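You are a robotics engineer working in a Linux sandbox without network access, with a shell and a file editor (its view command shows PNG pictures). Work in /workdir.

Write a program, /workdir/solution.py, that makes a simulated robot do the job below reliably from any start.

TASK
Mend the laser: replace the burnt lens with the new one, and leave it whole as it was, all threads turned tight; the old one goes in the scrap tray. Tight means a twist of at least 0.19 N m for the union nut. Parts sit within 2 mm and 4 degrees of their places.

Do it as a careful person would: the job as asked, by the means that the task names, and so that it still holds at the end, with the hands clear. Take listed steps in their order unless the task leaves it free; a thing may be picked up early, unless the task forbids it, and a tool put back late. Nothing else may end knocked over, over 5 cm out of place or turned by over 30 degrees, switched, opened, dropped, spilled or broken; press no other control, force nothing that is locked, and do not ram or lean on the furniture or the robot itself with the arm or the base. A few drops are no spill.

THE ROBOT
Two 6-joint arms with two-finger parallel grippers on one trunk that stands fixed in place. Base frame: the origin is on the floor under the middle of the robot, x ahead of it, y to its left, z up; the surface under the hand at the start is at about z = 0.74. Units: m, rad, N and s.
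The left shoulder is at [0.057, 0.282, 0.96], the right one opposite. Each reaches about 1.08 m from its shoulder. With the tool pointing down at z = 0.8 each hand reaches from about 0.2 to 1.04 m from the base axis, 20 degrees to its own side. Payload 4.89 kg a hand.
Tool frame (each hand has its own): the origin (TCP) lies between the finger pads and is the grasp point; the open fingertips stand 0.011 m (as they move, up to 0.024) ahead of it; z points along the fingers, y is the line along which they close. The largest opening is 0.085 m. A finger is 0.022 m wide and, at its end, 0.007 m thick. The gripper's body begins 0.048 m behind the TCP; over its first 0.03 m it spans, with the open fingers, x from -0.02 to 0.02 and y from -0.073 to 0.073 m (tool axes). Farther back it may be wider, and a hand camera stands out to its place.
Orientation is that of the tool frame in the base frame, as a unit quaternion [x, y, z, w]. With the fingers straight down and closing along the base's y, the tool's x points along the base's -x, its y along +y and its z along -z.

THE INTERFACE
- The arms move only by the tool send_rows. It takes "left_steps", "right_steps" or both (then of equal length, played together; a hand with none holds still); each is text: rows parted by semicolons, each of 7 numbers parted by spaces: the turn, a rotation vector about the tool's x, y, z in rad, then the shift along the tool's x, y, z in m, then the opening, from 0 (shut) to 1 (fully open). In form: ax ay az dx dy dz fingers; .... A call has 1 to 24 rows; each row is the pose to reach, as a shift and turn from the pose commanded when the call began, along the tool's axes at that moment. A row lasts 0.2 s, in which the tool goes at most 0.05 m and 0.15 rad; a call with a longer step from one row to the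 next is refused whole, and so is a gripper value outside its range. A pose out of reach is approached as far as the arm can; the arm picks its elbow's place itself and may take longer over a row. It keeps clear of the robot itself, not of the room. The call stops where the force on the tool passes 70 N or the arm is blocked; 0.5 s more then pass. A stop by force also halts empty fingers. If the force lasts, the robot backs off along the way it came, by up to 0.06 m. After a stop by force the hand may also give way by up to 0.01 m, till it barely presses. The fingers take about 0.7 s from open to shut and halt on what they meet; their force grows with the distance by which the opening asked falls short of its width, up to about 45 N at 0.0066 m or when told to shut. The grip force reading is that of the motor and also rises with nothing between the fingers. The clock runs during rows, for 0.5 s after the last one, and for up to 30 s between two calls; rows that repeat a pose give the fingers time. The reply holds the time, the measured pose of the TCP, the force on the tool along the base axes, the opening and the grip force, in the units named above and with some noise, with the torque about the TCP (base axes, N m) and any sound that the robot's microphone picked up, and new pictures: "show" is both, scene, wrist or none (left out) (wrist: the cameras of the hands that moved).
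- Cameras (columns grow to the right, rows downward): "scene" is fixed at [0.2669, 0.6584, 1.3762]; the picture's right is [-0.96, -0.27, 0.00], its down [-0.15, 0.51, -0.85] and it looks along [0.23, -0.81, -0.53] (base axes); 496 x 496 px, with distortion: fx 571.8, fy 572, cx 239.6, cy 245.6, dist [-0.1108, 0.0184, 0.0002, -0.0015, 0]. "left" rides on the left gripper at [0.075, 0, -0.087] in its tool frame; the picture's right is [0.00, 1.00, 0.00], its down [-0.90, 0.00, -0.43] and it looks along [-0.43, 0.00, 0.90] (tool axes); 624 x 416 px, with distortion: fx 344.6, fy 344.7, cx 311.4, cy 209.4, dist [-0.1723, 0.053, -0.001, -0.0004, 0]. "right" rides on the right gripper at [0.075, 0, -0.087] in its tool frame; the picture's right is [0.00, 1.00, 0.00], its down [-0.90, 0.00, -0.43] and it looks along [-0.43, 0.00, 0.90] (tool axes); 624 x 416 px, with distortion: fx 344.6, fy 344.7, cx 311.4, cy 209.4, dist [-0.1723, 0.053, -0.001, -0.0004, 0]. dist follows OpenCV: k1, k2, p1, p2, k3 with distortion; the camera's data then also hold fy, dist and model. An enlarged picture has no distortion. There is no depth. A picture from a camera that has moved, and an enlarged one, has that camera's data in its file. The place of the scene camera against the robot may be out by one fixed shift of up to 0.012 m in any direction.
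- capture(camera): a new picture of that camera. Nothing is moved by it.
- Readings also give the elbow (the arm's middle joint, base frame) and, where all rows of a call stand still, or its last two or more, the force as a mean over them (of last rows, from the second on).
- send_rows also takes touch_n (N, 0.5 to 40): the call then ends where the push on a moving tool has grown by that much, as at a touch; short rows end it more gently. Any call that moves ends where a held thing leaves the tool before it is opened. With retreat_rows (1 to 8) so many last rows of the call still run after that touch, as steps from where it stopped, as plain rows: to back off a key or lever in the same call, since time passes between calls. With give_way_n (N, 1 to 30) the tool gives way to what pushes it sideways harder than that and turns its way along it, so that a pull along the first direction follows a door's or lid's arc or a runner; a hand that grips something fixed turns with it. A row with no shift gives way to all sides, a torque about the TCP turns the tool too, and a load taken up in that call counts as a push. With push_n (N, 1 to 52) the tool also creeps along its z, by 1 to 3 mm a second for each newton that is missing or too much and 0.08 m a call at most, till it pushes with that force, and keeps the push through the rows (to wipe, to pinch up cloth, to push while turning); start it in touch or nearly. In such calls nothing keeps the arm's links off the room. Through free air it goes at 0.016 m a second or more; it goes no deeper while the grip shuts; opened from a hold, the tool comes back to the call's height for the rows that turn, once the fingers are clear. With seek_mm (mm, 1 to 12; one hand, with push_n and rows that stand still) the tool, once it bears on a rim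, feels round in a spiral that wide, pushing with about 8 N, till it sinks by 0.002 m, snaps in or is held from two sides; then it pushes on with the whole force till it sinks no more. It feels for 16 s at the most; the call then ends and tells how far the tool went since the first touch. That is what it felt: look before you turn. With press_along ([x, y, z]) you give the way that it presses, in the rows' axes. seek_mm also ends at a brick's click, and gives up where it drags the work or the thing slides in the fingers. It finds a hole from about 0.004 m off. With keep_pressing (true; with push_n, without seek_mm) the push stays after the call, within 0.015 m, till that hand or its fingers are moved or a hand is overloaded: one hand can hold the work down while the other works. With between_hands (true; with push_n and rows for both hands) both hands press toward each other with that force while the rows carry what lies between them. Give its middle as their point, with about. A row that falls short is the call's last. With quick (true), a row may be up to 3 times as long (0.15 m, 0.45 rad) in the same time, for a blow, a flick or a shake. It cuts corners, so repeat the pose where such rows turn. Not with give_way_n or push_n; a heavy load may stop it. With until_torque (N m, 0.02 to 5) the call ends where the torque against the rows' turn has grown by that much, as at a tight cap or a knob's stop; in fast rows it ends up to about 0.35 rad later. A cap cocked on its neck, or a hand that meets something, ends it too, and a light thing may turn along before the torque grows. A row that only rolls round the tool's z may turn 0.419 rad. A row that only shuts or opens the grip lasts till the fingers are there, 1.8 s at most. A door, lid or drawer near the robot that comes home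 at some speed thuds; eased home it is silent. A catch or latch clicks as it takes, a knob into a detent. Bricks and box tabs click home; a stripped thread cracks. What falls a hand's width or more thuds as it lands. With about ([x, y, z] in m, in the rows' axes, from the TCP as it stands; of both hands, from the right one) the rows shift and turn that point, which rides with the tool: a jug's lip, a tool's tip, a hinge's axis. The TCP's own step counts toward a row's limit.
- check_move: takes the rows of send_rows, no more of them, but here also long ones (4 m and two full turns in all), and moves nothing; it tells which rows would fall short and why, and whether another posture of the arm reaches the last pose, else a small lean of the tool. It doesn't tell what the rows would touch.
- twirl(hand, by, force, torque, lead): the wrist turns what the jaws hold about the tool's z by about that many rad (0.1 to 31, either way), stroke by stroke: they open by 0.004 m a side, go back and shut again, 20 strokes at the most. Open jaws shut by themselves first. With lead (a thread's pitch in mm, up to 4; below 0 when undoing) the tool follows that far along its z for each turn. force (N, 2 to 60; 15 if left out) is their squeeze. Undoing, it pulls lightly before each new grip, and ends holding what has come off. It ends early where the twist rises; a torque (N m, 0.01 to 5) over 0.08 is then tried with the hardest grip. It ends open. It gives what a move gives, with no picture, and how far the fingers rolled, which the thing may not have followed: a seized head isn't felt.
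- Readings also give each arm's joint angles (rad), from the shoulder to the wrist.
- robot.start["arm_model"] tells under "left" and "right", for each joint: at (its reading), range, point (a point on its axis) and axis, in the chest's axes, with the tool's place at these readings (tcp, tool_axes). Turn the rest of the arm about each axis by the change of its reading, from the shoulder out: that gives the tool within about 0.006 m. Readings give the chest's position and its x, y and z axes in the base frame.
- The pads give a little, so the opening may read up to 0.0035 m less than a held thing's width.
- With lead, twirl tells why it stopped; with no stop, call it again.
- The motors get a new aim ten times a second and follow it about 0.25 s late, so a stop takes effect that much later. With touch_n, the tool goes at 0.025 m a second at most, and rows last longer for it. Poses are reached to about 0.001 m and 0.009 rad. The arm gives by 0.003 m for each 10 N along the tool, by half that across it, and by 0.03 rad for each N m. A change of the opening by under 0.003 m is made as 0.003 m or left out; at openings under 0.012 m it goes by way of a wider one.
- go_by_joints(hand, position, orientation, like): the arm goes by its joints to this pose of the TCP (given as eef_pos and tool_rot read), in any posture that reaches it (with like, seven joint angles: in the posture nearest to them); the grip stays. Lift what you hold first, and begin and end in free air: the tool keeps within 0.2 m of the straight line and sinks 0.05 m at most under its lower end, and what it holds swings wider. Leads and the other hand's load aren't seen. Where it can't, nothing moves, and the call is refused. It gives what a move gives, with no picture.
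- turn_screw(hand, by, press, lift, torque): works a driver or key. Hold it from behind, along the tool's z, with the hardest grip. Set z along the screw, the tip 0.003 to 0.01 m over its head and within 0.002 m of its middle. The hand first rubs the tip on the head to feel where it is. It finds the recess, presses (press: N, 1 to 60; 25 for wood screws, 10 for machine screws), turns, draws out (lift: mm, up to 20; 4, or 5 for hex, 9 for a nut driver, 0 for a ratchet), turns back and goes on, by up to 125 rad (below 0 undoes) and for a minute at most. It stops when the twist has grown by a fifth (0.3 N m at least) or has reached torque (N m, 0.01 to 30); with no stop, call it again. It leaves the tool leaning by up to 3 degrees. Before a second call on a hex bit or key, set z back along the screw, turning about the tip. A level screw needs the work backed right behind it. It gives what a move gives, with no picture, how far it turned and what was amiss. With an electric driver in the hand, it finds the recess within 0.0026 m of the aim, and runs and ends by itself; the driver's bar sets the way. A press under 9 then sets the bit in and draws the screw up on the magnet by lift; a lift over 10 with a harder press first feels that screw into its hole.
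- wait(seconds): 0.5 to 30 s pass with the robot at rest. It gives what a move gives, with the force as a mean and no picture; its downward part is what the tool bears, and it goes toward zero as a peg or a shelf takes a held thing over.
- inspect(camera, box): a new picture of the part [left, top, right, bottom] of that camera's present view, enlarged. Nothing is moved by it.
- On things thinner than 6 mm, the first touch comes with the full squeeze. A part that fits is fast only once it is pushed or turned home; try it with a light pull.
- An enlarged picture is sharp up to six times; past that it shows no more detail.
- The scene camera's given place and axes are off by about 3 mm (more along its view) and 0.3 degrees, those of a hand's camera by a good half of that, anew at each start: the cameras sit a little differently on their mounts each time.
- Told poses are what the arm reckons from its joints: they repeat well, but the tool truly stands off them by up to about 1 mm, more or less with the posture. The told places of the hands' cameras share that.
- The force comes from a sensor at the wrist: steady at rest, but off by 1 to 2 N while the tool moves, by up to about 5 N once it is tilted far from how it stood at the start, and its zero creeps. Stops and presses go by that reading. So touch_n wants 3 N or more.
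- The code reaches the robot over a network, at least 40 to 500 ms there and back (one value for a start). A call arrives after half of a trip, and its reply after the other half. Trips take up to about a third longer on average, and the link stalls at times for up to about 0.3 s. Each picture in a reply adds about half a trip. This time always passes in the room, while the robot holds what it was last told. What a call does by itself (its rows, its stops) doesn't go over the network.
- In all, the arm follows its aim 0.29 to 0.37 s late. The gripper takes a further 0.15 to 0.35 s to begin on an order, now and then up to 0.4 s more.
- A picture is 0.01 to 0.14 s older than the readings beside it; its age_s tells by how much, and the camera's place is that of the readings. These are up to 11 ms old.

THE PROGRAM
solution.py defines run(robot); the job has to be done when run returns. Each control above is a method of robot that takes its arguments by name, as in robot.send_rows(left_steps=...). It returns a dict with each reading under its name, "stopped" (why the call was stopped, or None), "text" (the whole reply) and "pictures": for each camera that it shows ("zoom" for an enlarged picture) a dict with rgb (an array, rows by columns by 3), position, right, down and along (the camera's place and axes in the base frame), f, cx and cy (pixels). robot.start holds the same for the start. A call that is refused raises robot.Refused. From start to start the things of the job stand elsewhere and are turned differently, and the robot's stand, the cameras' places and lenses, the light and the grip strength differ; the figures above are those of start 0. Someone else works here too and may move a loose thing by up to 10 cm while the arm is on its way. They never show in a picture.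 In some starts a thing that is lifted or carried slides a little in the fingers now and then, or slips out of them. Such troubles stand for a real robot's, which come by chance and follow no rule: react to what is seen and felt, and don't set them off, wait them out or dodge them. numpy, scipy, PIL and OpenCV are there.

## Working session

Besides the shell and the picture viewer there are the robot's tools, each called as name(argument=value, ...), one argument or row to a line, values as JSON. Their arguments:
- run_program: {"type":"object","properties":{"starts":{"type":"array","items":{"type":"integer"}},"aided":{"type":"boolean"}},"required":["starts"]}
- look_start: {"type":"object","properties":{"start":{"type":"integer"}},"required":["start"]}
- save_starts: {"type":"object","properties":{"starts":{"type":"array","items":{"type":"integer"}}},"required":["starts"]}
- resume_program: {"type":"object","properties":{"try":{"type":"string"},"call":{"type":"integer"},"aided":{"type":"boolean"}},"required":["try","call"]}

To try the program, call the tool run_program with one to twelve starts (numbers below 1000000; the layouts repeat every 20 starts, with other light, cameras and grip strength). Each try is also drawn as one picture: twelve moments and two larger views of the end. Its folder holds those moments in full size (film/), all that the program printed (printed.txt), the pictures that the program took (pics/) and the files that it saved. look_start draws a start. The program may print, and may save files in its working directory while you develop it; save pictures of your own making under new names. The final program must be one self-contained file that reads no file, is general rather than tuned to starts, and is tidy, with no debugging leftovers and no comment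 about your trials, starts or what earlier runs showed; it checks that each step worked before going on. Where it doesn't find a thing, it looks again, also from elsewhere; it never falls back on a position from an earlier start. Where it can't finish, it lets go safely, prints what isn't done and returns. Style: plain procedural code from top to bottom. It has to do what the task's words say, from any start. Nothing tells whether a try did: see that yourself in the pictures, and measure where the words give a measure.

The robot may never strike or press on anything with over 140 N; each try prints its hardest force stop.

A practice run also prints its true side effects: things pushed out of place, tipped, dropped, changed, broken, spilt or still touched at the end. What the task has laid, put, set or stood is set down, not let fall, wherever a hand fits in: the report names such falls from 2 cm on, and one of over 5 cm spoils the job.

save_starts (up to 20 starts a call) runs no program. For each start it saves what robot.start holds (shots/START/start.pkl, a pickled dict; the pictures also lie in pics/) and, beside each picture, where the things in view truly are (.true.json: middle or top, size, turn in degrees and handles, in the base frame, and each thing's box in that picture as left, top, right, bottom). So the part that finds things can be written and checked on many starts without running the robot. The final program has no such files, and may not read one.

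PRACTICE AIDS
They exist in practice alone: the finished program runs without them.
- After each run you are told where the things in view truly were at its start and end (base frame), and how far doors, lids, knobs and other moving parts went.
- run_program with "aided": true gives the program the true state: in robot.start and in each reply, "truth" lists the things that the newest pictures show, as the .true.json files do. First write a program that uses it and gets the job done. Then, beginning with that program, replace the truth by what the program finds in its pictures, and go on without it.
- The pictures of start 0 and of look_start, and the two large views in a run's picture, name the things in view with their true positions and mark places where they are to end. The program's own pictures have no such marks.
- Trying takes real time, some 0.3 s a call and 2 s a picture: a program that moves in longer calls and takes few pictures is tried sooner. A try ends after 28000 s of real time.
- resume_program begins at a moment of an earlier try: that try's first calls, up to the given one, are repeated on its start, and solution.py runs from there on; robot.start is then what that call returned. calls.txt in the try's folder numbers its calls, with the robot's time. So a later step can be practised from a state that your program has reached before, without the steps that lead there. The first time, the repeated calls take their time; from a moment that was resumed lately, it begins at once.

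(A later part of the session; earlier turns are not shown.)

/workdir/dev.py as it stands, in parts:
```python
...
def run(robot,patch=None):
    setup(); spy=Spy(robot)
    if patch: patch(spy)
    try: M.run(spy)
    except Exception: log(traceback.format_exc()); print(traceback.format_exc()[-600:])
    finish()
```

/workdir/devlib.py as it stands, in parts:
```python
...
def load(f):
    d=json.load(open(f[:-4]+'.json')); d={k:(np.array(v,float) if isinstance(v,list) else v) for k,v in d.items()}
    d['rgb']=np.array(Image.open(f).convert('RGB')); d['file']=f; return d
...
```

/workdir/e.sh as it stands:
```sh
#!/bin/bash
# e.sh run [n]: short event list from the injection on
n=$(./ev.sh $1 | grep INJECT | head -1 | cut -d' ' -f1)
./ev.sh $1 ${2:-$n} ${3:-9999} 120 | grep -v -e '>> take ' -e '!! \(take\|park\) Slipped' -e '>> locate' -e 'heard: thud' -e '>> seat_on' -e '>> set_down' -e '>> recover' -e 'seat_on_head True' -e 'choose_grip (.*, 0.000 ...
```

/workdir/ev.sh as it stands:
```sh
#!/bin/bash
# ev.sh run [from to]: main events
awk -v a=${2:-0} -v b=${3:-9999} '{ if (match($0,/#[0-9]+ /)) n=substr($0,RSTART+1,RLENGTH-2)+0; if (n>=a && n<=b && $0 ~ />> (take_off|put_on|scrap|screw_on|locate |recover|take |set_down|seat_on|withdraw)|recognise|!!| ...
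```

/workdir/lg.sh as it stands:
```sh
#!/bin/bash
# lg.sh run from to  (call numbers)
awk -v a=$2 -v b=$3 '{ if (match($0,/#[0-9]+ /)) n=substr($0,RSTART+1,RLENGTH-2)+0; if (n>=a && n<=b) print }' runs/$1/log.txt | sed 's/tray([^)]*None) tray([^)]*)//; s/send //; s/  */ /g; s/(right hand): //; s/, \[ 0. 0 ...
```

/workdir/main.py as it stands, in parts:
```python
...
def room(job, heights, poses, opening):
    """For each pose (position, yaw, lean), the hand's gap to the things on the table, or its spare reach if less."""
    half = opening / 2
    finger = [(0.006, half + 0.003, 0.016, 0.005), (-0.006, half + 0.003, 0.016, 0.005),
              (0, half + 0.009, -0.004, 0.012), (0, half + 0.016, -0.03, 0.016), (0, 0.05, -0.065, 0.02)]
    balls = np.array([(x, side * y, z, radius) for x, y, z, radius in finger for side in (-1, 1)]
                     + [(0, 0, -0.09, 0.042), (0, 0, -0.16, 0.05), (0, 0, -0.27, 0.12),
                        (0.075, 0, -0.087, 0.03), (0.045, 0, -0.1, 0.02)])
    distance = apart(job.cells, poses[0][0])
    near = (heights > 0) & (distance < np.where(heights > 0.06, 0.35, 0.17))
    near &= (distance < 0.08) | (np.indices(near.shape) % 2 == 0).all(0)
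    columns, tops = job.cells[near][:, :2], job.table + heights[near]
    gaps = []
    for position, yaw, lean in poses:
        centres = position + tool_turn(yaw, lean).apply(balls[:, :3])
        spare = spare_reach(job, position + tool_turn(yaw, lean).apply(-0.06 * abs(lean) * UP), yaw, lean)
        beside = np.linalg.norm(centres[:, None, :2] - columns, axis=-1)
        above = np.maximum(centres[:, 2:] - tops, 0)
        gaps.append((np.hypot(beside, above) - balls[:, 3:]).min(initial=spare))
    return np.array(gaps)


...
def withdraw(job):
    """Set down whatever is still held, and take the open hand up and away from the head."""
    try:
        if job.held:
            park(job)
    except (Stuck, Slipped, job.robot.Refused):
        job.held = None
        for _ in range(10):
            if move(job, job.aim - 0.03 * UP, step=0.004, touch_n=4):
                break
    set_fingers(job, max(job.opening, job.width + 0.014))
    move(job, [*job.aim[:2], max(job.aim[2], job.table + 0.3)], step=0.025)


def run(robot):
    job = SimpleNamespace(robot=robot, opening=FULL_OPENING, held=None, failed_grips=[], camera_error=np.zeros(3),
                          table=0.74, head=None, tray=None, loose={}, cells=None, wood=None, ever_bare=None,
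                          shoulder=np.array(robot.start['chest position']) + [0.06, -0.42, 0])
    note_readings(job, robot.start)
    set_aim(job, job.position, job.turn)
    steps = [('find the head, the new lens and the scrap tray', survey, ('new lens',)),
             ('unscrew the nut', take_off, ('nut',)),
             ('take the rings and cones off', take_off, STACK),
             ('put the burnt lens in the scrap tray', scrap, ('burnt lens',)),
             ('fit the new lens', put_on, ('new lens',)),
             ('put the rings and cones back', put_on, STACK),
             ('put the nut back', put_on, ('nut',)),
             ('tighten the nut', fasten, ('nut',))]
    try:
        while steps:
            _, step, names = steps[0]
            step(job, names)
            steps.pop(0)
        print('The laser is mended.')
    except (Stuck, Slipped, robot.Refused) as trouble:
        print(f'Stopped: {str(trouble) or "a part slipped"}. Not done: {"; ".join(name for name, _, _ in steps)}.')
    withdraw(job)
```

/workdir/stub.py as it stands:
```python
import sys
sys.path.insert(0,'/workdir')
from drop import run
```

```bash
cd /workdir && ./lg.sh 029_start56 276 322 | sed 's/  */ /g; s/ p \[[^]]* \([0-9.]*\) *\]/ z\1/' | cut -c1-130; python - <<'E'
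import pickle
d=pickle.load(open('runs/029_start56/dump.pkl','rb'))
for p in (d['pics'][3],d['pics'][-4],d['pics'][-3],d['pics'][-1]): print(p['n'],{k:v for k,v in p['full']['union nut'].items() if k!='box'})
E
```

```text
 #276 t490.8 n1 z863.7 F [5.7, 0.9, -1.0] Tz -0.06 w 0.0568 g 35.9 
 #277 t496.7 {'until_torque': 0.12} n23 z862.7 F [5.4, 4.6, -0.4] Tz -0.03 w 0.0568 g 35.5 
 #278 t498.8 n2 z862.7 F [-0.3, 0.3, 0.1] Tz -0.03 w 0.0723 g 0.0 
 #279 t501.3 n8 z861.4 F [0.3, 1.3, -0.9] Tz -0.03 w 0.0723 g 0.0 
 #280 t502.4 n1 z863.2 F [0.4, 1.2, -0.8] Tz -0.05 w 0.0723 g 0.0 
 #281 t504.9 n2 z863.5 F [1.6, -1.4, 3.2] Tz 0.01 w 0.0568 g 35.5 
 #282 t505.9 n1 z863.5 F [1.0, -1.8, 3.5] Tz -0.03 w 0.0568 g 36.0 
 #283 t511.2 {'until_torque': 0.12} n23 z862.6 F [3.5, 3.7, -1.7] Tz -0.21 w 0.0568 g 35.5 stopped in row 23 the torque grew by th
 TRUTH nut(480, 15, 804, 0)
 #284 t516.7 {'until_torque': 0.61} n23 z862.5 F [-3.4, -2.2, 3.0] Tz 0.15 w 0.0568 g 35.5 
 #285 t522.1 {'until_torque': 0.25} n23 z862.5 F [-1.6, -2.1, 1.9] Tz 0.29 w 0.0568 g 35.0 
 #286 t523.7 {'until_torque': 0.11000000000000004} n23 z862.5 F [1.4, 0.6, -1.2] Tz 0.05 w 0.0568 g 36.0 stopped in row 2 the torq
 #287 t524.8 n1 z862.5 F [-0.2, 1.1, -1.0] Tz -0.18 w 0.0568 g 36.0 
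 #288 t525.9 n1 z862.5 F [-1.0, -0.2, 0.5] Tz 0.29 w 0.0568 g 35.0 
 #289 t527.0 n1 z862.5 F [-3.5, -1.9, 2.2] Tz 0.23 w 0.0568 g 35.8 
 #290 t528.1 n1 z862.5 F [3.4, 1.6, -0.8] Tz 0.25 w 0.0568 g 35.5 
 #291 t529.1 n1 z862.5 F [-2.6, -2.1, 2.3] Tz 0.25 w 0.0568 g 35.9 
 #292 t530.2 n1 z862.5 F [-3.0, -2.3, 0.1] Tz 0.15 w 0.0568 g 36.1 
 #293 t531.3 n1 z862.5 F [-0.8, -1.1, -1.0] Tz 0.23 w 0.0568 g 35.7 
 #294 t532.4 n1 z862.5 F [0.7, -0.4, -1.1] Tz 0.07 w 0.0568 g 35.7 
 #295 t533.5 n1 z862.4 F [2.8, 1.1, -0.6] Tz 0.31 w 0.0568 g 35.8 
 #296 t534.5 n1 z862.4 F [1.8, 0.7, -1.3] Tz 0.06 w 0.0568 g 35.9 
 #297 t535.6 n1 z862.4 F [1.9, 0.6, -1.4] Tz 0.01 w 0.0568 g 35.6 
 #298 t536.7 n1 z862.4 F [3.1, 1.3, -1.0] Tz 0.22 w 0.0568 g 35.8 
 #299 t537.8 n1 z862.4 F [0.9, 0.4, -0.6] Tz 0.3 w 0.0568 g 35.7 
 #300 t538.9 n1 z862.4 F [-1.5, -0.7, 1.2] Tz 0.32 w 0.0568 g 35.5 
 #301 t539.9 n1 z862.4 F [1.1, -0.1, -0.9] Tz 0.08 w 0.0568 g 35.6 
 #302 t541.1 n1 z862.4 F [-2.8, -1.7, 2.5] Tz 0.33 w 0.0568 g 35.4 
 #303 t542.2 n1 z862.4 F [1.6, -0.4, -0.3] Tz -0.01 w 0.0568 g 36.0 
 #304 t543.3 n1 z862.4 F [-3.3, -1.7, 2.5] Tz 0.32 w 0.0568 g 36.0 
 #305 t544.4 n1 z862.4 F [-2.9, -1.7, 0.3] Tz 0.16 w 0.0568 g 35.8 
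 #306 t545.5 n1 z862.4 F [-3.3, -2.1, 2.9] Tz 0.32 w 0.0568 g 36.0 
 #307 t548.0 n2 z862.4 F [0.0, -0.1, -0.8] Tz -0.04 w 0.0723 g 0.0 
 #308 t550.5 n8 z862.4 F [-0.6, 0.3, -0.9] Tz -0.03 w 0.0723 g 0.1 
 #309 t551.6 n1 z862.4 F [-0.6, 0.2, -0.7] Tz -0.02 w 0.0723 g 0.0 
 #310 t553.8 n2 z862.5 F [4.5, 1.7, -1.6] Tz -0.17 w 0.0571 g 34.9 
 #311 t555.0 n1 z862.5 F [-2.8, -1.7, 2.2] Tz 0.13 w 0.0571 g 36.0 
 #312 t556.0 {'until_torque': 0.12} n23 z862.5 F [-0.7, 0.0, -0.3] Tz -0.28 w 0.0568 g 34.8 stopped in row 2 the torque grew by th
 #313 t559.9 {'until_torque': 0.71} n23 z862.3 F [-3.1, -1.2, 1.9] Tz 0.06 w 0.0568 g 34.1 stopped in row 12 the torque grew by th
 #314 t561.0 n1 z862.3 F [-3.4, -1.5, 2.2] Tz 0.04 w 0.0568 g 34.1 
 #315 t562.0 n1 z862.3 F [2.1, 1.0, -1.5] Tz 0.21 w 0.0568 g 33.8 
 #316 t563.2 n1 z862.3 F [-1.0, -0.1, -0.5] Tz 0.44 w 0.0568 g 33.7 
 >> let_go 
 #317 t564.6 n2 z862.3 F [0.5, 0.3, -1.0] Tz -0.02 w 0.0617 g 0.0 
 #318 t566.3 n2 z862.3 F [0.4, 0.4, -0.8] Tz -0.02 w 0.0716 g 0.0 
 #319 t567.8 n3 z905.2 F [-0.6, -0.1, -1.4] Tz -0.03 w 0.0716 g 0.1 
<< screw_on 0.460
>> find_on_head (nut)
 #320 t569.4 n2 z905.2 F [-0.5, 0.0, -1.3] Tz -0.04 w 0.0851 g 0.0 
 #321 t570.5 n1 z920.3 F [-0.2, 0.1, -1.3] Tz -0.03 w 0.0851 g 0.1 
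10 {'name': 'union nut', 'centre': [0.48, 0.015, 0.839], 'size': [0.058, 0.058, 0.071], 'yaw': -90.0, 'tilt': 0, 'foot_top_z': [0.804, 0.875]}
242 {'name': 'union nut', 'centre': [0.48, 0.015, 0.844], 'size': [0.058, 0.058, 0.071], 'yaw': 106.0, 'tilt': 0, 'foot_top_z': [0.809, 0.879]}
244 {'name': 'union nut', 'centre': [0.48, 0.015, 0.844], 'size': [0.058, 0.058, 0.071], 'yaw': 106.0, 'tilt': 0, 'foot_top_z': [0.809, 0.879]}
324 {'name': 'union nut', 'centre': [0.48, 0.015, 0.839], 'size': [0.058, 0.058, 0.071], 'yaw': 105.0, 'tilt': 0, 'foot_top_z': [0.804, 0.875]}
```

```bash
cd /workdir && grep -n "choose_grip\|out of reach\|>> reach_for\|!! " runs/026_start1027/log.txt | sed 's/  */ /g' | cut -c1-260 | head -40
```

```text
61: >> reach_for <nut foot [780.8 64.9 803.8] tilt 0 hd 0> -1.500 0.000 0.058
120: !! set_down Slipped 
121: !! park Slipped 
141: << choose_grip (1.499, 0.000, 0.044) cpu0.1
142: >> reach_for <seal+powder+inner+outer foot [780.8 64.9 826.8] tilt 0 hd 0> 1.499 0.000 0.044
150: !! reach_for Slipped 
151: !! take Slipped 
195: << choose_grip (-0.513, 0.000, 0.044) cpu0.0
196: >> reach_for <burnt foot [872.1 55.2 765. ] tilt 128 hd -29> -0.513 0.000 0.044
199: #123 t208.2 send n8 p [844. 20. 929.5] F [-0.8, 0.4, 0.3] Tz -0.01 w 0.0621 g 0.1 right hand out of reach, approached as far as the arm can: row 3 (row 3: joint 3 at its end (1 is at the shoulder); short by 0.009 m and 0.122 rad)
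200: #124 t209.4 send n6 p [847.6 24.7 909.4] F [-0.1, 0.5, 0.2] Tz 0.0 w 0.0621 g 0.0 right hand out of reach, approached as far as the arm can: row 2 (row 2: joint 3 at its end (1 is at the shoulder); short by 0.021 m and 0.122 rad)
203: #126 t210.8 send n5 p [851.3 29.6 888.7] F [-0.9, 0.0, 0.7] Tz 0.0 w 0.0621 g 0.1 right hand out of reach, approached as far as the arm can: row 2 (row 2: joint 3 at its end (1 is at the shoulder); short by 0.022 m and 0.122 rad)
204: #127 t213.0 send {'touch_n': 5} n24 p [856.1 34.1 860. ] F [-0.7, -0.1, 0.7] Tz 0.0 w 0.0621 g 0.0 right hand out of reach, approached as far as the arm can: row 7 (row 7: joint 3 at its end (1 is at the shoulder); short by 0.006 m and 0.0 rad)
207: !! take Slipped 
211: #131 t219.4 send n2 p [854.3 33.5 871.1] F [-0.2, -0.1, 0.4] Tz -0.01 w 0.0704 g 0.0 right hand out of reach, approached as far as the arm can: row 1 (row 1: joint 3 at its end (1 is at the shoulder); short by 0.024 m and 0.017 rad)
235: << choose_grip (-0.499, 0.375, 0.044) cpu0.0
236: >> reach_for <burnt foot [872. 55.1 764.8] tilt 130 hd -29> -0.499 0.375 0.044
242: !! reach_for Slipped 
243: !! take Slipped 
271: << choose_grip (-1.502, -0.375, 0.044) cpu0.1
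272: >> reach_for <burnt foot [875.6 53.1 768.1] tilt 180 hd 0> -1.502 -0.375 0.044
274: #172 t274.6 send n12 p [827.6 21.6 936.9] F [0.0, 0.3, 0.5] Tz 0.01 w 0.0623 g 0.1 right hand out of reach, approached as far as the arm can: row 3 (row 3: joint 3 at its end (1 is at the shoulder); short by 0.006 m and 0.122 rad)
275: #173 t275.6 send n10 p [829.2 21.4 931.3] F [-0.5, 0.1, 0.6] Tz -0.01 w 0.0623 g 0.1 right hand out of reach, approached as far as the arm can: row 1 (row 1: joint 3 at its end (1 is at the shoulder); short by 0.008 m and 0.07 rad)
278: #175 t276.8 send n10 p [829.7 21.9 923.6] F [-0.3, 0.4, 0.4] Tz -0.01 w 0.0623 g 0.1 right hand out of reach, approached as far as the arm can: row 1 (row 1: joint 3 at its end (1 is at the shoulder); short by 0.007 m and 0.07 rad)
279: #176 t278.9 send {'touch_n': 5} n24 p [836.9 26.7 894.9] F [-0.7, 0.4, 0.1] Tz 0.0 w 0.0623 g 0.0 right hand out of reach, approached as far as the arm can: row 7 (row 7: joint 3 at its end (1 is at the shoulder); short by 0.006 m and 0.0 rad)
280: #177 t280.3 send {'touch_n': 5} n24 p [838.1 26.9 885.5] F [-0.5, 0.3, 0.7] Tz -0.01 w 0.0623 g 0.1 right hand out of reach, approached as far as the arm can: row 3 (row 3: joint 3 at its end (1 is at the shoulder); short by 0.006 m and 0.0 rad)
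281: #178 t282.0 send {'touch_n': 5} n23 p [843.1 29.7 866.7] F [-0.5, 0.2, 0.5] Tz -0.02 w 0.0623 g 0.0 right hand out of reach, approached as far as the arm can: row 5 (row 5: joint 3 at its end (1 is at the shoulder); short by 0.006 m and 0.0 rad)
284: !! take Slipped 
288: #182 t288.6 send n2 p [841. 28.6 876.6] F [-0.4, 0.5, 0.7] Tz -0.01 w 0.0699 g 0.1 right hand out of reach, approached as far as the arm can: row 1 (row 1: joint 3 at its end (1 is at the shoulder); short by 0.021 m and 0.017 rad)
312: << choose_grip (-1.499, -0.750, 0.044) cpu0.1
313: >> reach_for <burnt foot [875. 52.4 768.9] tilt 180 hd 0> -1.499 -0.750 0.044
315: #200 t312.4 send n13 p [823.6 19.7 937.4] F [-0.3, 0.1, 1.1] Tz -0.01 w 0.0621 g 0.0 right hand out of reach, approached as far as the arm can: row 2 (row 2: joint 3 at its end (1 is at the shoulder); short by 0.004 m and 0.07 rad)
316: #201 t313.5 send n12 p [823.4 18.3 935.3] F [-0.3, 0.5, 0.6] Tz 0.0 w 0.0621 g 0.0 right hand out of reach, approached as far as the arm can: row 1 (row 1: joint 3 at its end (1 is at the shoulder); short by 0.01 m and 0.105 rad)
319: #203 t314.7 send n12 p [823.1 18.5 933.1] F [-0.3, 0.6, 0.2] Tz -0.01 w 0.0621 g 0.0 right hand out of reach, approached as far as the arm can: row 1 (row 1: joint 3 at its end (1 is at the shoulder); short by 0.01 m and 0.105 rad)
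320: #204 t316.7 send {'touch_n': 5} n24 p [828.6 21.2 909.2] F [-0.2, 0.2, 1.0] Tz -0.01 w 0.0621 g 0.1 right hand out of reach, approached as far as the arm can: row 6 (row 6: joint 3 at its end (1 is at the shoulder); short by 0.006 m and 0.0 rad)
321: #205 t318.4 send {'touch_n': 5} n24 p [833.5 22.9 890.5] F [-0.3, 0.4, 0.5] Tz -0.01 w 0.0621 g 0.1 right hand out of reach, approached as far as the arm can: row 5 (row 5: joint 3 at its end (1 is at the shoulder); short by 0.006 m and 0.0 rad)
322: #206 t320.0 send {'touch_n': 5} n24 p [836.8 24.4 877.5] F [-0.6, 0.6, 0.7] Tz -0.01 w 0.0621 g 0.0 right hand out of reach, approached as far as the arm can: row 4 (row 4: joint 3 at its end (1 is at the shoulder); short by 0.006 m and 0.0 rad)
323: #207 t321.5 send {'touch_n': 5} n22 p [839.7 26.4 863. ] F [-0.4, 0.9, 0.5] Tz 0.0 w 0.0621 g 0.1 right hand out of reach, approached as far as the arm can: row 4 (row 4: joint 3 at its end (1 is at the shoulder); short by 0.006 m and 0.0 rad)
326: !! take Slipped 
330: #211 t328.1 send n2 p [839.1 25.6 875.7] F [-0.7, 0.3, 1.1] Tz -0.02 w 0.0699 g 0.0 right hand out of reach, approached as far as the arm can: row 1 (row 1: joint 3 at its end (1 is at the shoulder); short by 0.021 m and 0.0 rad)
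```

```bash
cd /workdir && python - <<'E'
s=open('main.py').read()
s=s.replace('''    """For each pose (position, yaw, lean), the hand's gap to the things on the table, or its spare reach if less."""
''','''    """For each pose (position, yaw, lean), the hand's gap to the things on the table, or its spare reach if less.

    A want of reach counts tenfold, since the gaps are reckoned cautiously and the reach is not.
    """
''')
s=s.replace("balls[:, 3:]).min(initial=spare))","balls[:, 3:]).min(initial=min(spare, 10 * spare)))")
s=s.replace('''    except (Stuck, Slipped, robot.Refused) as trouble:
        print(f'Stopped: {str(trouble) or "a part slipped"}. Not done: {"; ".join(name for name, _, _ in steps)}.')''','''    except Exception as trouble:
        print(f'Stopped: {str(trouble) or "a part slipped"}. Not done: {"; ".join(name for name, _, _ in steps)}.')''')
s=s.replace("    except (Stuck, Slipped, job.robot.Refused):\n","    except Exception:\n")
open('main.py','w').write(s)
E
diff v/main_v5.py main.py; cp stub.py solution.py
```

```text
498c498,501
<     """For each pose (position, yaw, lean), the hand's gap to the things on the table, or its spare reach if less."""
---
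>     """For each pose (position, yaw, lean), the hand's gap to the things on the table, or its spare reach if less.
> 
>     A want of reach counts tenfold, since the gaps are reckoned cautiously and the reach is not.
>     """
515c518
<         gaps.append((np.hypot(beside, above) - balls[:, 3:]).min(initial=spare))
---
>         gaps.append((np.hypot(beside, above) - balls[:, 3:]).min(initial=min(spare, 10 * spare)))
1086c1089
<     except (Stuck, Slipped, job.robot.Refused):
---
>     except Exception:
1115c1118
<     except (Stuck, Slipped, robot.Refused) as trouble:
---
>     except Exception as trouble:
```

run_program(
  starts=[87,3007,4027,2047],
  aided=true,
)

```text
start 87: the program ran to its end; ended at 502 s after 303 calls; force stops 0; side effects: none; picture: runs/030_start87/film.png
truly, at the start (base frame, m): new lens middle [0.809, -0.054, 0.748], turned 102.0 degrees; outer cone middle [0.78, 0.065, 0.876], turned -90.0 degrees; union nut middle [0.78, 0.065, 0.839], turned -90.0 degrees; scrap tray top [0.906, -0.086, 0.744], turned 91.0 degrees; nozzle tip middle [0.605, 0.312, 0.756], turned 90.0 degrees; nozzle tip middle [0.655, 0.312, 0.756], turned 90.0 degrees; nozzle tip middle [0.605, 0.362, 0.756], turned 90.0 degrees; nozzle tip middle [0.705, 0.312, 0.756], turned 90.0 degrees; nozzle tip middle [0.655, 0.362, 0.756], turned 90.0 degrees; nozzle tip middle [0.705, 0.362, 0.756], turned 90.0 degrees; green sample mount middle [0.69, -0.2, 0.75], turned -90.0 degrees; sample box left front ear middle [0.656, -0.289, 0.741], turned to 0.0 degrees (shut 90.0, open 0.0); sample box inner wall middle [0.612, -0.4, 0.741], turned to 0.0 degrees (shut 90.0, open 0.0); sample box wall top middle [0.634, -0.4, 0.741], turned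 to 0.0 degrees (shut 90.0, open 0.0); sample box front wall middle [0.657, -0.4, 0.741], turned to -0.0 degrees (shut 90.0, open 0.0); sample box left side middle [0.753, -0.289, 0.741], turned to 0.0 degrees (shut 90.0, open 0.0)
truly, at the end (base frame, m): new lens middle [0.78, 0.065, 0.823], turned 102.0 degrees; inner cone middle [0.78, 0.065, 0.867], turned -90.0 degrees; outer cone middle [0.78, 0.065, 0.876], turned -90.0 degrees; union nut middle [0.78, 0.065, 0.839], turned 104.0 degrees; burnt lens middle [0.904, -0.086, 0.752], turned -81.0 degrees; scrap tray top [0.906, -0.086, 0.744], turned 91.0 degrees; scrap tray middle [0.906, -0.086, 0.752], turned -89.0 degrees; nozzle tip middle [0.705, 0.312, 0.756], turned 90.0 degrees; black sample mount middle [0.8, -0.2, 0.75], turned -90.0 degrees; head leaflet middle [1.115, 0.069, 0.873], turned -84.0 degrees; nozzle tip middle [0.655, 0.312, 0.756], turned 90.0 degrees; green sample mount middle [0.69, -0.2, 0.75], turned -90.0 degrees; nozzle tip middle [0.605, 0.312, 0.756], turned 90.0 degrees; nozzle tip middle [0.705, 0.362, 0.756], turned 90.0 degrees; nozzle tip middle [0.605, 0.362, 0.756], turned 90.0 degrees; nozzle tip middle [0.655, 0.362, 0.756], turned 90.0 degrees
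truly, parts that move: sample box left front ear turns from 90 (shut) to 0 (open) degrees: 0 at the start, 0 to 0 on the way, 0 at the end; sample box inner wall turns from 90 (shut) to 0 (open) degrees: 0 at the start, 0 to 0 on the way, 0 at the end; sample box wall top turns from 90 (shut) to 0 (open) degrees: 0 at the start, 0 to 0 on the way, 0 at the end; sample box front wall turns from 90 (shut) to 0 (open) degrees: -0 at the start, -0 to -0 on the way, -0 at the end; sample box left side turns from 90 (shut) to 0 (open) degrees: 0 at the start, 0 to 0 on the way, 0 at the end; sample box left back ear turns from 90 (shut) to 0 (open) degrees: 0 at the start, 0 to 0 on the way, 0 at the end; sample box left lid wing turns from 90 (shut) to 0 (open) degrees: 0 at the start, 0 to 0 on the way, 0 at the end; sample box back wall turns from 90 (shut) to 0 (open) degrees: -0 at the start, -0 to -0 on the way, -0 at the end
The nut is on its seat and tight at 0.42 N m.
The laser is mended.

start 3007: the program ran to its end; ended at 392 s after 248 calls; force stops 0; side effects: hd burnt was dropped, not set down; picture: runs/030_start3007/film.png
truly, at the start (base frame, m): new lens middle [0.809, -0.054, 0.748], turned 102.0 degrees; outer cone middle [0.78, 0.065, 0.876], turned -90.0 degrees; union nut middle [0.78, 0.065, 0.839], turned -90.0 degrees; scrap tray top [0.906, -0.086, 0.744], turned 91.0 degrees; sample box left front ear middle [0.656, -0.289, 0.741], turned to 0.0 degrees (shut 90.0, open 0.0); green sample mount middle [0.69, -0.2, 0.75], turned -90.0 degrees; sample box inner wall middle [0.612, -0.4, 0.741], turned to 0.0 degrees (shut 90.0, open 0.0); sample box wall top middle [0.634, -0.4, 0.741], turned to 0.0 degrees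 (shut 90.0, open 0.0); sample box front wall middle [0.657, -0.4, 0.741], turned to -0.0 degrees (shut 90.0, open 0.0); nozzle tip middle [0.605, 0.312, 0.756], turned 90.0 degrees; sample box left side middle [0.753, -0.289, 0.741], turned to 0.0 degrees (shut 90.0, open 0.0); nozzle tip middle [0.655, 0.312, 0.756], turned 90.0 degrees; nozzle tip middle [0.605, 0.362, 0.756], turned 90.0 degrees; nozzle tip middle [0.705, 0.312, 0.756], turned 90.0 degrees; sample box middle [0.753, -0.4, 0.741], turned -90.0 degrees; nozzle tip middle [0.655, 0.362, 0.756], turned 90.0 degrees
truly, at the end (base frame, m): new lens middle [0.809, -0.055, 0.748], turned 102.0 degrees; seal ring middle [0.678, -0.034, 0.747], turned -124.0 degrees; powder ring middle [0.678, -0.034, 0.758], turned -124.0 degrees; inner cone middle [0.678, -0.034, 0.78], turned -124.0 degrees; outer cone middle [0.678, -0.034, 0.789], turned -124.0 degrees; union nut middle [0.663, 0.07, 0.775], turned 83.0 degrees; burnt lens middle [0.835, -0.018, 0.748], turned 89.0 degrees; scrap tray top [0.907, -0.087, 0.744], turned 91.0 degrees; scrap tray middle [0.907, -0.087, 0.752], turned -89.0 degrees; black sample mount middle [0.8, -0.2, 0.75], turned -90.0 degrees; green sample mount middle [0.69, -0.2, 0.75], turned -90.0 degrees; nozzle tip middle [0.705, 0.312, 0.756], turned 90.0 degrees; nozzle tip middle [0.655, 0.312, 0.756], turned 90.0 degrees; nozzle tip middle [0.605, 0.362, 0.756], turned 90.0 degrees; nozzle tip middle [0.605, 0.312, 0.756], turned 90.0 degrees; head leaflet middle [1.115, 0.069, 0.873], turned -84.0 degrees
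truly, parts that move: sample box left front ear turns from 90 (shut) to 0 (open) degrees: 0 at the start, 0 to 0 on the way, 0 at the end; sample box inner wall turns from 90 (shut) to 0 (open) degrees: 0 at the start, 0 to 0 on the way, 0 at the end; sample box wall top turns from 90 (shut) to 0 (open) degrees: 0 at the start, 0 to 0 on the way, 0 at the end; sample box front wall turns from 90 (shut) to 0 (open) degrees: -0 at the start, -0 to -0 on the way, -0 at the end; sample box left side turns from 90 (shut) to 0 (open) degrees: 0 at the start, 0 to 0 on the way, 0 at the end; sample box right front ear turns from 90 (shut) to 0 (open) degrees: 0 at the start, 0 to 0 on the way, 0 at the end; sample box left back ear turns from 90 (shut) to 0 (open) degrees: 0 at the start, 0 to 0 on the way, 0 at the end; sample box left lid wing turns from 90 (shut) to 0 (open) degrees: 0 at the start, 0 to 0 on the way, 0 at the end
Stopped: the burnt lens could not be brought to the scrap tray. Not done: put the burnt lens in the scrap tray; fit the new lens; put the rings and cones back; put the nut back; tighten the nut.

start 4027: the program ran to its end; ended at 890 s after 607 calls; force stops 0; side effects: hd nut on the floor; picture: runs/030_start4027/film.png
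truly, at the start (base frame, m): new lens middle [0.809, -0.054, 0.748], turned 102.0 degrees; outer cone middle [0.78, 0.065, 0.876], turned -90.0 degrees; union nut middle [0.78, 0.065, 0.839], turned -90.0 degrees; scrap tray top [0.906, -0.086, 0.744], turned 91.0 degrees; nozzle tip middle [0.605, 0.312, 0.756], turned 90.0 degrees; nozzle tip middle [0.605, 0.362, 0.756], turned 90.0 degrees; nozzle tip middle [0.655, 0.312, 0.756], turned 90.0 degrees; nozzle tip middle [0.655, 0.362, 0.756], turned 90.0 degrees; nozzle tip middle [0.705, 0.312, 0.756], turned 90.0 degrees; nozzle tip middle [0.705, 0.362, 0.756], turned 90.0 degrees; green sample mount middle [0.69, -0.2, 0.75], turned -90.0 degrees; sample box left front ear middle [0.656, -0.289, 0.741], turned to 0.0 degrees (shut 90.0, open 0.0); sample box inner wall middle [0.612, -0.4, 0.741], turned to 0.0 degrees (shut 90.0, open 0.0); sample box left side middle [0.753, -0.289, 0.741], turned to 0.0 degrees (shut 90.0, open 0.0)
truly, at the end (base frame, m): new lens middle [0.78, 0.065, 0.823], turned 169.0 degrees; seal ring middle [0.78, 0.065, 0.834], turned -90.0 degrees; powder ring middle [0.78, 0.065, 0.845], turned -90.0 degrees; inner cone middle [0.78, 0.065, 0.867], turned -90.0 degrees; outer cone middle [0.78, 0.065, 0.876], turned -90.0 degrees; union nut middle [0.283, -0.107, 0.035], turned 90.0 degrees; burnt lens middle [0.904, -0.086, 0.752], turned -149.0 degrees; scrap tray top [0.906, -0.086, 0.744], turned 91.0 degrees; scrap tray middle [0.906, -0.086, 0.752], turned -89.0 degrees; black sample mount middle [0.8, -0.2, 0.75], turned -90.0 degrees; head leaflet middle [1.115, 0.069, 0.873], turned -84.0 degrees; green sample mount middle [0.69, -0.2, 0.75], turned -90.0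 degrees; sample box left back ear middle [0.849, -0.289, 0.741], turned to 0.0 degrees (shut 90.0, open 0.0); sample box left lid wing middle [0.943, -0.298, 0.741], turned to 0.0 degrees (shut 90.0, open 0.0); sample box left side middle [0.753, -0.289, 0.741], turned to 0.0 degrees (shut 90.0, open 0.0); sample box back wall middle [0.85, -0.4, 0.741], turned to -0.0 degrees (shut 90.0, open 0.0)
truly, parts that move: sample box left front ear turns from 90 (shut) to 0 (open) degrees: 0 at the start, 0 to 0 on the way, 0 at the end; sample box inner wall turns from 90 (shut) to 0 (open) degrees: 0 at the start, 0 to 0 on the way, 0 at the end; sample box left side turns from 90 (shut) to 0 (open) degrees: 0 at the start, 0 to 0 on the way, 0 at the end; sample box left back ear turns from 90 (shut) to 0 (open) degrees: 0 at the start, 0 to 0 on the way, 0 at the end; sample box left lid wing turns from 90 (shut) to 0 (open) degrees: 0 at the start, 0 to 0 on the way, 0 at the end; sample box back wall turns from 90 (shut) to 0 (open) degrees: -0 at the start, -0 to -0 on the way, -0 at the end; sample box lid turns from 90 (shut) to 0 (open) degrees: 0 at the start, 0 to 0 on the way, 0 at the end; sample box lid flap turns from 90 (shut) to 0 (open) degrees: 0 at the start, 0 to 0 on the way, 0 at the end
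Stopped: the nut was not found. Not done: put the nut back; tighten the nut.

start 2047: the program ran to its end; ended at 773 s after 463 calls; force stops 0; side effects: none; picture: runs/030_start2047/film.png
truly, at the start (base frame, m): new lens middle [0.809, -0.054, 0.748], turned 102.0 degrees; outer cone middle [0.78, 0.065, 0.876], turned -90.0 degrees; union nut middle [0.78, 0.065, 0.839], turned -90.0 degrees; scrap tray top [0.906, -0.086, 0.744], turned 91.0 degrees; nozzle tip middle [0.605, 0.312, 0.756], turned 90.0 degrees; nozzle tip middle [0.655, 0.312, 0.756], turned 90.0 degrees; nozzle tip middle [0.605, 0.362, 0.756], turned 90.0 degrees; nozzle tip middle [0.655, 0.362, 0.756], turned 90.0 degrees; nozzle tip middle [0.705, 0.312, 0.756], turned 90.0 degrees; nozzle tip middle [0.705, 0.362, 0.756], turned 90.0 degrees; sample box left front ear middle [0.656, -0.289, 0.741], turned to 0.0 degrees (shut 90.0, open 0.0); green sample mount middle [0.69, -0.2, 0.75], turned -90.0 degrees; sample box inner wall middle [0.612, -0.4, 0.741], turned to 0.0 degrees (shut 90.0, open 0.0); sample box wall top middle [0.634, -0.4, 0.741], turned to 0.0 degrees (shut 90.0, open 0.0); sample box front wall middle [0.657, -0.4, 0.741], turned to -0.0 degrees (shut 90.0, open 0.0); sample box left side middle [0.753, -0.289, 0.741], turned to 0.0 degrees (shut 90.0, open 0.0)
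truly, at the end (base frame, m): new lens middle [0.78, 0.065, 0.823], turned 107.0 degrees; inner cone middle [0.779, 0.065, 0.867], turned -111.0 degrees; outer cone middle [0.779, 0.065, 0.876], turned -111.0 degrees; union nut middle [0.78, 0.065, 0.839], turned 84.0 degrees; burnt lens middle [0.904, -0.086, 0.752], turned -151.0 degrees; scrap tray top [0.906, -0.086, 0.744], turned 91.0 degrees; scrap tray middle [0.906, -0.086, 0.752], turned -89.0 degrees; nozzle tip middle [0.705, 0.312, 0.756], turned 90.0 degrees; black sample mount middle [0.8, -0.2, 0.75], turned -90.0 degrees; head leaflet middle [1.115, 0.069, 0.873], turned -84.0 degrees; nozzle tip middle [0.655, 0.312, 0.756], turned 90.0 degrees; green sample mount middle [0.69, -0.2, 0.75], turned -90.0 degrees; nozzle tip middle [0.605, 0.312, 0.756], turned 90.0 degrees; nozzle tip middle [0.705, 0.362, 0.756], turned 90.0 degrees; nozzle tip middle [0.605, 0.362, 0.756], turned 90.0 degrees; nozzle tip middle [0.655, 0.362, 0.756], turned 90.0 degrees
truly, parts that move: sample box left front ear turns from 90 (shut) to 0 (open) degrees: 0 at the start, 0 to 0 on the way, 0 at the end; sample box inner wall turns from 90 (shut) to 0 (open) degrees: 0 at the start, 0 to 0 on the way, 0 at the end; sample box wall top turns from 90 (shut) to 0 (open) degrees: 0 at the start, 0 to 0 on the way, 0 at the end; sample box front wall turns from 90 (shut) to 0 (open) degrees: -0 at the start, -0 to -0 on the way, -0 at the end; sample box left side turns from 90 (shut) to 0 (open) degrees: 0 at the start, 0 to 0 on the way, 0 at the end; sample box left back ear turns from 90 (shut) to 0 (open) degrees: 0 at the start, 0 to 0 on the way, 0 at the end; sample box left lid wing turns from 90 (shut) to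 0 (open) degrees: 0 at the start, 0 to 0 on the way, 0 at the end; sample box back wall turns from 90 (shut) to 0 (open) degrees: -0 at the start, -0 to -0 on the way, -0 at the end
The nut is on its seat and tight at 0.42 N m.
The laser is mended.
```

```bash
cd /workdir && cp main.py solution.py; for s in 87 3007 4027 2047; do echo == $s $(grep -c "out of reach" runs/030_start$s/log.txt); done
```

```text
== 87 2
== 3007 0
== 4027 4
== 2047 2
```

```bash
cd /workdir; ./e.sh 030_start3007 | head -50; echo ======; ./e.sh 030_start4027 | head -50
```

```text
130 INJECT burnt lens 0 row 3
131 !! locate_tray Slipped 
143 n1 None m0.000 pic26
153 n18 <burnt [835.2 -18.3 754.6] tilt 180> m0.192 pic29
160 !! reach_for Slipped 
172 n1 None m0.000 pic33
180 n18 <burnt [835.3 -18.6 754.3] tilt 180> m0.195 pic35
187 !! reach_for Slipped 
199 n1 None m0.000 pic39
207 n18 <burnt [836. -18.5 755.8] tilt 180> m0.179 pic41
214 !! reach_for Slipped 
226 n1 None m0.000 pic45
234 n18 <burnt [835.9 -18.3 755.4] tilt 180> m0.184 pic47
241 !! reach_for Slipped 
246 !! scrap Stuck the burnt lens could not be brought to the scrap tray
246 >> withdraw 
======
171 INJECT new lens 1 row 2
172 !! seat_on_head Slipped 
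184 n1 None m0.000 pic35
194 n18 <new [993.7 47.2 755.4] tilt 180> m0.122 pic38
194 choose_grip (-2.401, -0.750, 0.044)
205  w 0.0432 g 43.3 right hand out of reach, approached as far as the arm can: row 9 (row 9: joint 3 at its end (1 is a
206  w 0.0432 g 42.8 right hand out of reach, approached as far as the arm can: row 2 (row 2: joint 3 at its end (1 is a
222 n18 <new [626.8 -76.4 763. ] tilt 90 hd 102> m0.166 pic41
222 choose_grip (1.788, -0.750, 0.044)
248 n18 <new [701.1 136.3 740.3] tilt 0> m0.166 pic45
248 choose_grip (-1.211, 0.375, 0.044)
275 n1 <new [780.4 64.1 815.7] tilt 0> m0.177 pic50
275 >> put_on (seal ring, powder ring, inner cone, outer cone)
283 n285 <seal+powder+inner+outer [710.8 -52.3 740.7] tilt 0> m0.182 pic52
307 n4 <seal+powder+inner+outer [780.1 64.3 828.4] tilt 0> m0.201 pic57
307 >> put_on (nut)
314 n18 <nut [665.8 67.7 741. ] tilt 0> m0.225 pic59
326 !! seat_on_head Slipped 
337 n1 None m0.000 pic64
346 n18 None m0.000 pic67
352 n18 None m0.000 pic69
358 n18 None m0.000 pic71
366 n18 None m0.000 pic74
372 n18 None m0.000 pic76
378 n18 None m0.000 pic78
387 n18 None m0.000 pic81
395 n18 None m0.000 pic83
403 n18 None m0.000 pic85
412 n18 None m0.000 pic88
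418 n18 None m0.000 pic90
425 n18 None m0.000 pic92
435 n18 None m0.000 pic95
443 n18 None m0.000 pic97
451 n18 None m0.000 pic99
461 n18 None m0.000 pic102
468 n18 None m0.000 pic104
475 n18 None m0.000 pic106
485 n18 None m0.000 pic109
493 n18 None m0.000 pic111
501 n18 None m0.000 pic113
511 n18 None m0.000 pic116
518 n18 None m0.000 pic118
527 n18 None m0.000 pic121
535 n18 None m0.000 pic123
543 n18 None m0.000 pic125
553 n18 None m0.000 pic128
561 n18 None m0.000 pic130
571 n18 None m0.000 pic133
579 n18 None m0.000 pic135
587 n18 None m0.000 pic137
```

```bash
cd /workdir && ./lg.sh 030_start3007 153 161 | sed 's/  */ /g' | cut -c1-170; grep choose_grip runs/030_start3007/log.txt | tail -4; echo =====; ./lg.sh 030_start4027 320 327 | sed 's/  */ /g' | cut -c1-220; ls runs/030_start3007/pics | grep "1[5-6]._right.png"
```

```text
 << recognise n18 <burnt foot [835.2 -18.3 754.6] tilt 180 hd 0> merit 0.192 pic29
 << locate <burnt foot [835.2 -18.3 754.6] tilt 180 hd 0>
 >> take <burnt foot [835.2 -18.3 754.6] tilt 180 hd 0>
 << choose_grip (-2.101, 0.000, 0.044)
 >> reach_for <burnt foot [835.2 -18.3 754.6] tilt 180 hd 0> -2.101 0.000 0.044
 #154 t258.5 n2 p [828.6 -15.1 860.4] F [0.2, 0.0, 0.1] Tz 0.0 w 0.0625 g 0.0 
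 #155 t259.7 n2 p [828.9 -15. 929.9] F [-0.1, -0.1, -0.5] Tz -0.01 w 0.0625 g 0.0 
 #156 t261.1 n3 p [835.2 -17.9 930.2] F [-0.1, -0.2, 0.2] Tz -0.01 w 0.0625 g 0.2 
 #157 t262.7 n4 p [835.1 -18.7 786.8] F [0.0, -0.2, 0.0] Tz -0.02 w 0.0625 g 0.0 
 << fit_rims (<burnt foot [835. -18.8 754.6] tilt 180 hd 0>, 0.197)
 #159 t264.0 n1 p [835.2 -18.8 784.3] F [-0.4, 0.3, 0.3] Tz 0.0 w 0.0625 g 0.0 
 #160 t265.2 {'touch_n': 5} n5 p [835.2 -18.6 783.7] F [0.0, 0.6, 0.6] Tz 0.01 w 0.0625 g 0.1 stopped in row 2 TOUCH
 TRUTH tray(907, -87, 740, 0)
 !! reach_for Slipped 
 !! take Slipped 
 >> recover 
 #161 t266.7 n2 p [835.2 -18.6 783.7] F [-0.5, 0.3, -0.2] Tz 0.0 w 0.0664 g 0.0 
    << choose_grip (-2.101, 0.000, 0.044)  cpu0.1
    << choose_grip (0.000, 0.000, 0.044)  cpu0.1
    << choose_grip (1.799, 0.000, 0.044)  cpu0.1
    << choose_grip (2.399, 0.000, 0.044)  cpu0.1
=====
 #320 t499.3 n1 p [665.3 67.5 840.2] F [0.9, -0.7, 0.7] Tz 0.02 w 0.0759 g 0.0 
 #321 t501.8 {'touch_n': 5} n9 p [665.3 67.6 798.6] F [0.7, 0.0, 0.5] Tz 0.02 w 0.0759 g 0.1 
 << reach_for <nut foot [665.7 67.8 741. ] tilt 0 hd 0>
 #322 t504.1 n2 p [665.2 67.6 798.8] F [0.9, -0.3, 0.5] Tz 0.01 w 0.0581 g 43.6 
 >> lift 0.016
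 #323 t505.5 n3 p [665.2 67.9 814.6] F [0.6, -0.3, -1.5] Tz -0.01 w 0.0581 g 43.7 
 TRUTH nut(665, 68, 756, 0)
 << fit_rims (<nut foot [665.5 67.5 756.4] tilt 0 hd -101>, 0.254)
 << fit_rims (<nut foot [665.6 67.5 756.3] tilt 0 hd 128>, 0.255)
 << look_at_load True foot [-0.7 -0. 58.2] tilt -0.2
 >> seat_on_head 
 #325 t507.6 n6 p [664.8 67.8 963.8] F [0.6, -0.3, -1.2] Tz -0.01 w 0.0581 g 43.0 
 TRUTH nut(665, 68, 905, 0)
 #326 t509.2 n5 p [752.7 65.9 963.9] F [0.6, -0.4, 0.3] Tz 0.01 w 0.0049 g 0.0 heard: thud, thud|stopped in row 4 the held thing left the tool; the commanded pose is now 
 TRUTH nut(278, -109, 50, 26)
 !! seat_on_head Slipped 
 >> recover 
 #327 t510.8 n2 p [752.5 66.1 964. ] F [0.5, 0.1, 0.6] Tz 0.02 w 0.0084 g 0.0 
 TRUTH nut(283, -107, 0, 0)
158_right.png
165_right.png
```

```bash
cd /workdir && python - <<'E'
import glob,re
n=0;ev=[]
for f in sorted(glob.glob('runs/0[12345]*/log.txt')):
    L=open(f).read().split('\n')
    if len(L)<150: continue
    n+=1; inj=-99; step=''
    for i,l in enumerate(L):
        if 'INJECT' in l: inj=i
        m=re.search(r'>> (take_off|put_on|scrap)\s*(.{0,12})',l)
        if m: step=m.group(1)+m.group(2)
        if 'left the tool' in l and i-inj>3:
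            p=re.search(r'p \[([^]]*)\]',l).group(1).split()
            ev.append((f[5:-8],step,p[2]))
print(n,len(ev))
for e in ev: print(*e)
E
python - <<'E'
import glob,re
for f in sorted(glob.glob('/workdir/runs/0[23]*_start[16]0??/log.txt')):
    L=open(f).read().split('\n')
    i=[k for k,l in enumerate(L) if 'INJECT' in l]
    if not i: continue
    h=re.search(r'head \[([^]]*)\]',' '.join(L)).group(1).split(); h=[float(v) for v in h]
    p=[re.search(r'p \[([^]]*)\]',l).group(1).split() for l in L[i[0]:i[0]+3] if ' p [' in l][0]
    t=[m for l in L[i[0]:i[0]+25] for m in re.findall(r'nut\(([^)]*)\)',l)]
    t=[float(v) for v in t[-1].split(',')] if t else [0,0,0,0]
    print(f[14:-8],'from',[round(float(p[k])-h[k]) for k in range(3)],'to',[round(t[k]-h[k]) for k in range(3)],t[3])
E
```

```text
70 8
016_start35 take_offnut 0.153 818.7
023_start8003 put_on(new lens) 854.
023_start8003 put_on(seal ring,  844.4
024_start7002 take_off(nut) 914.3
026_start1026 put_on(new lens) 857.1
026_start1026 put_on(new lens) 855.
030_start2047 put_on(new lens) 854.2
030_start4027 put_on(nut) 963.9
022_start1020 from [-92, 3, 223] to [-303, -110, -706] 90.0
022_start6025 from [109, 5, 149] to [110, 6, 0] 0.0
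026_start1026 from [-46, 2, 224] to [1, 1, 63] 0.0
026_start1027 from [-46, 2, 223] to [-15, -16, 97] 33.0
026_start1033 from [-115, -26, 222] to [456, -121, -746] 90.0
026_start6034 from [-22, 1, 223] to [-128, -14, 0] 180.0
```

```bash
cd /workdir && cp main.py solution.py && cp main.py v/main_v6.py && cmp main.py solution.py && awk 'length>120' solution.py | wc -l && python -m pyflakes solution.py 2>&1 | head -3
```

```text
0
python3.13: No module named pyflakes
```

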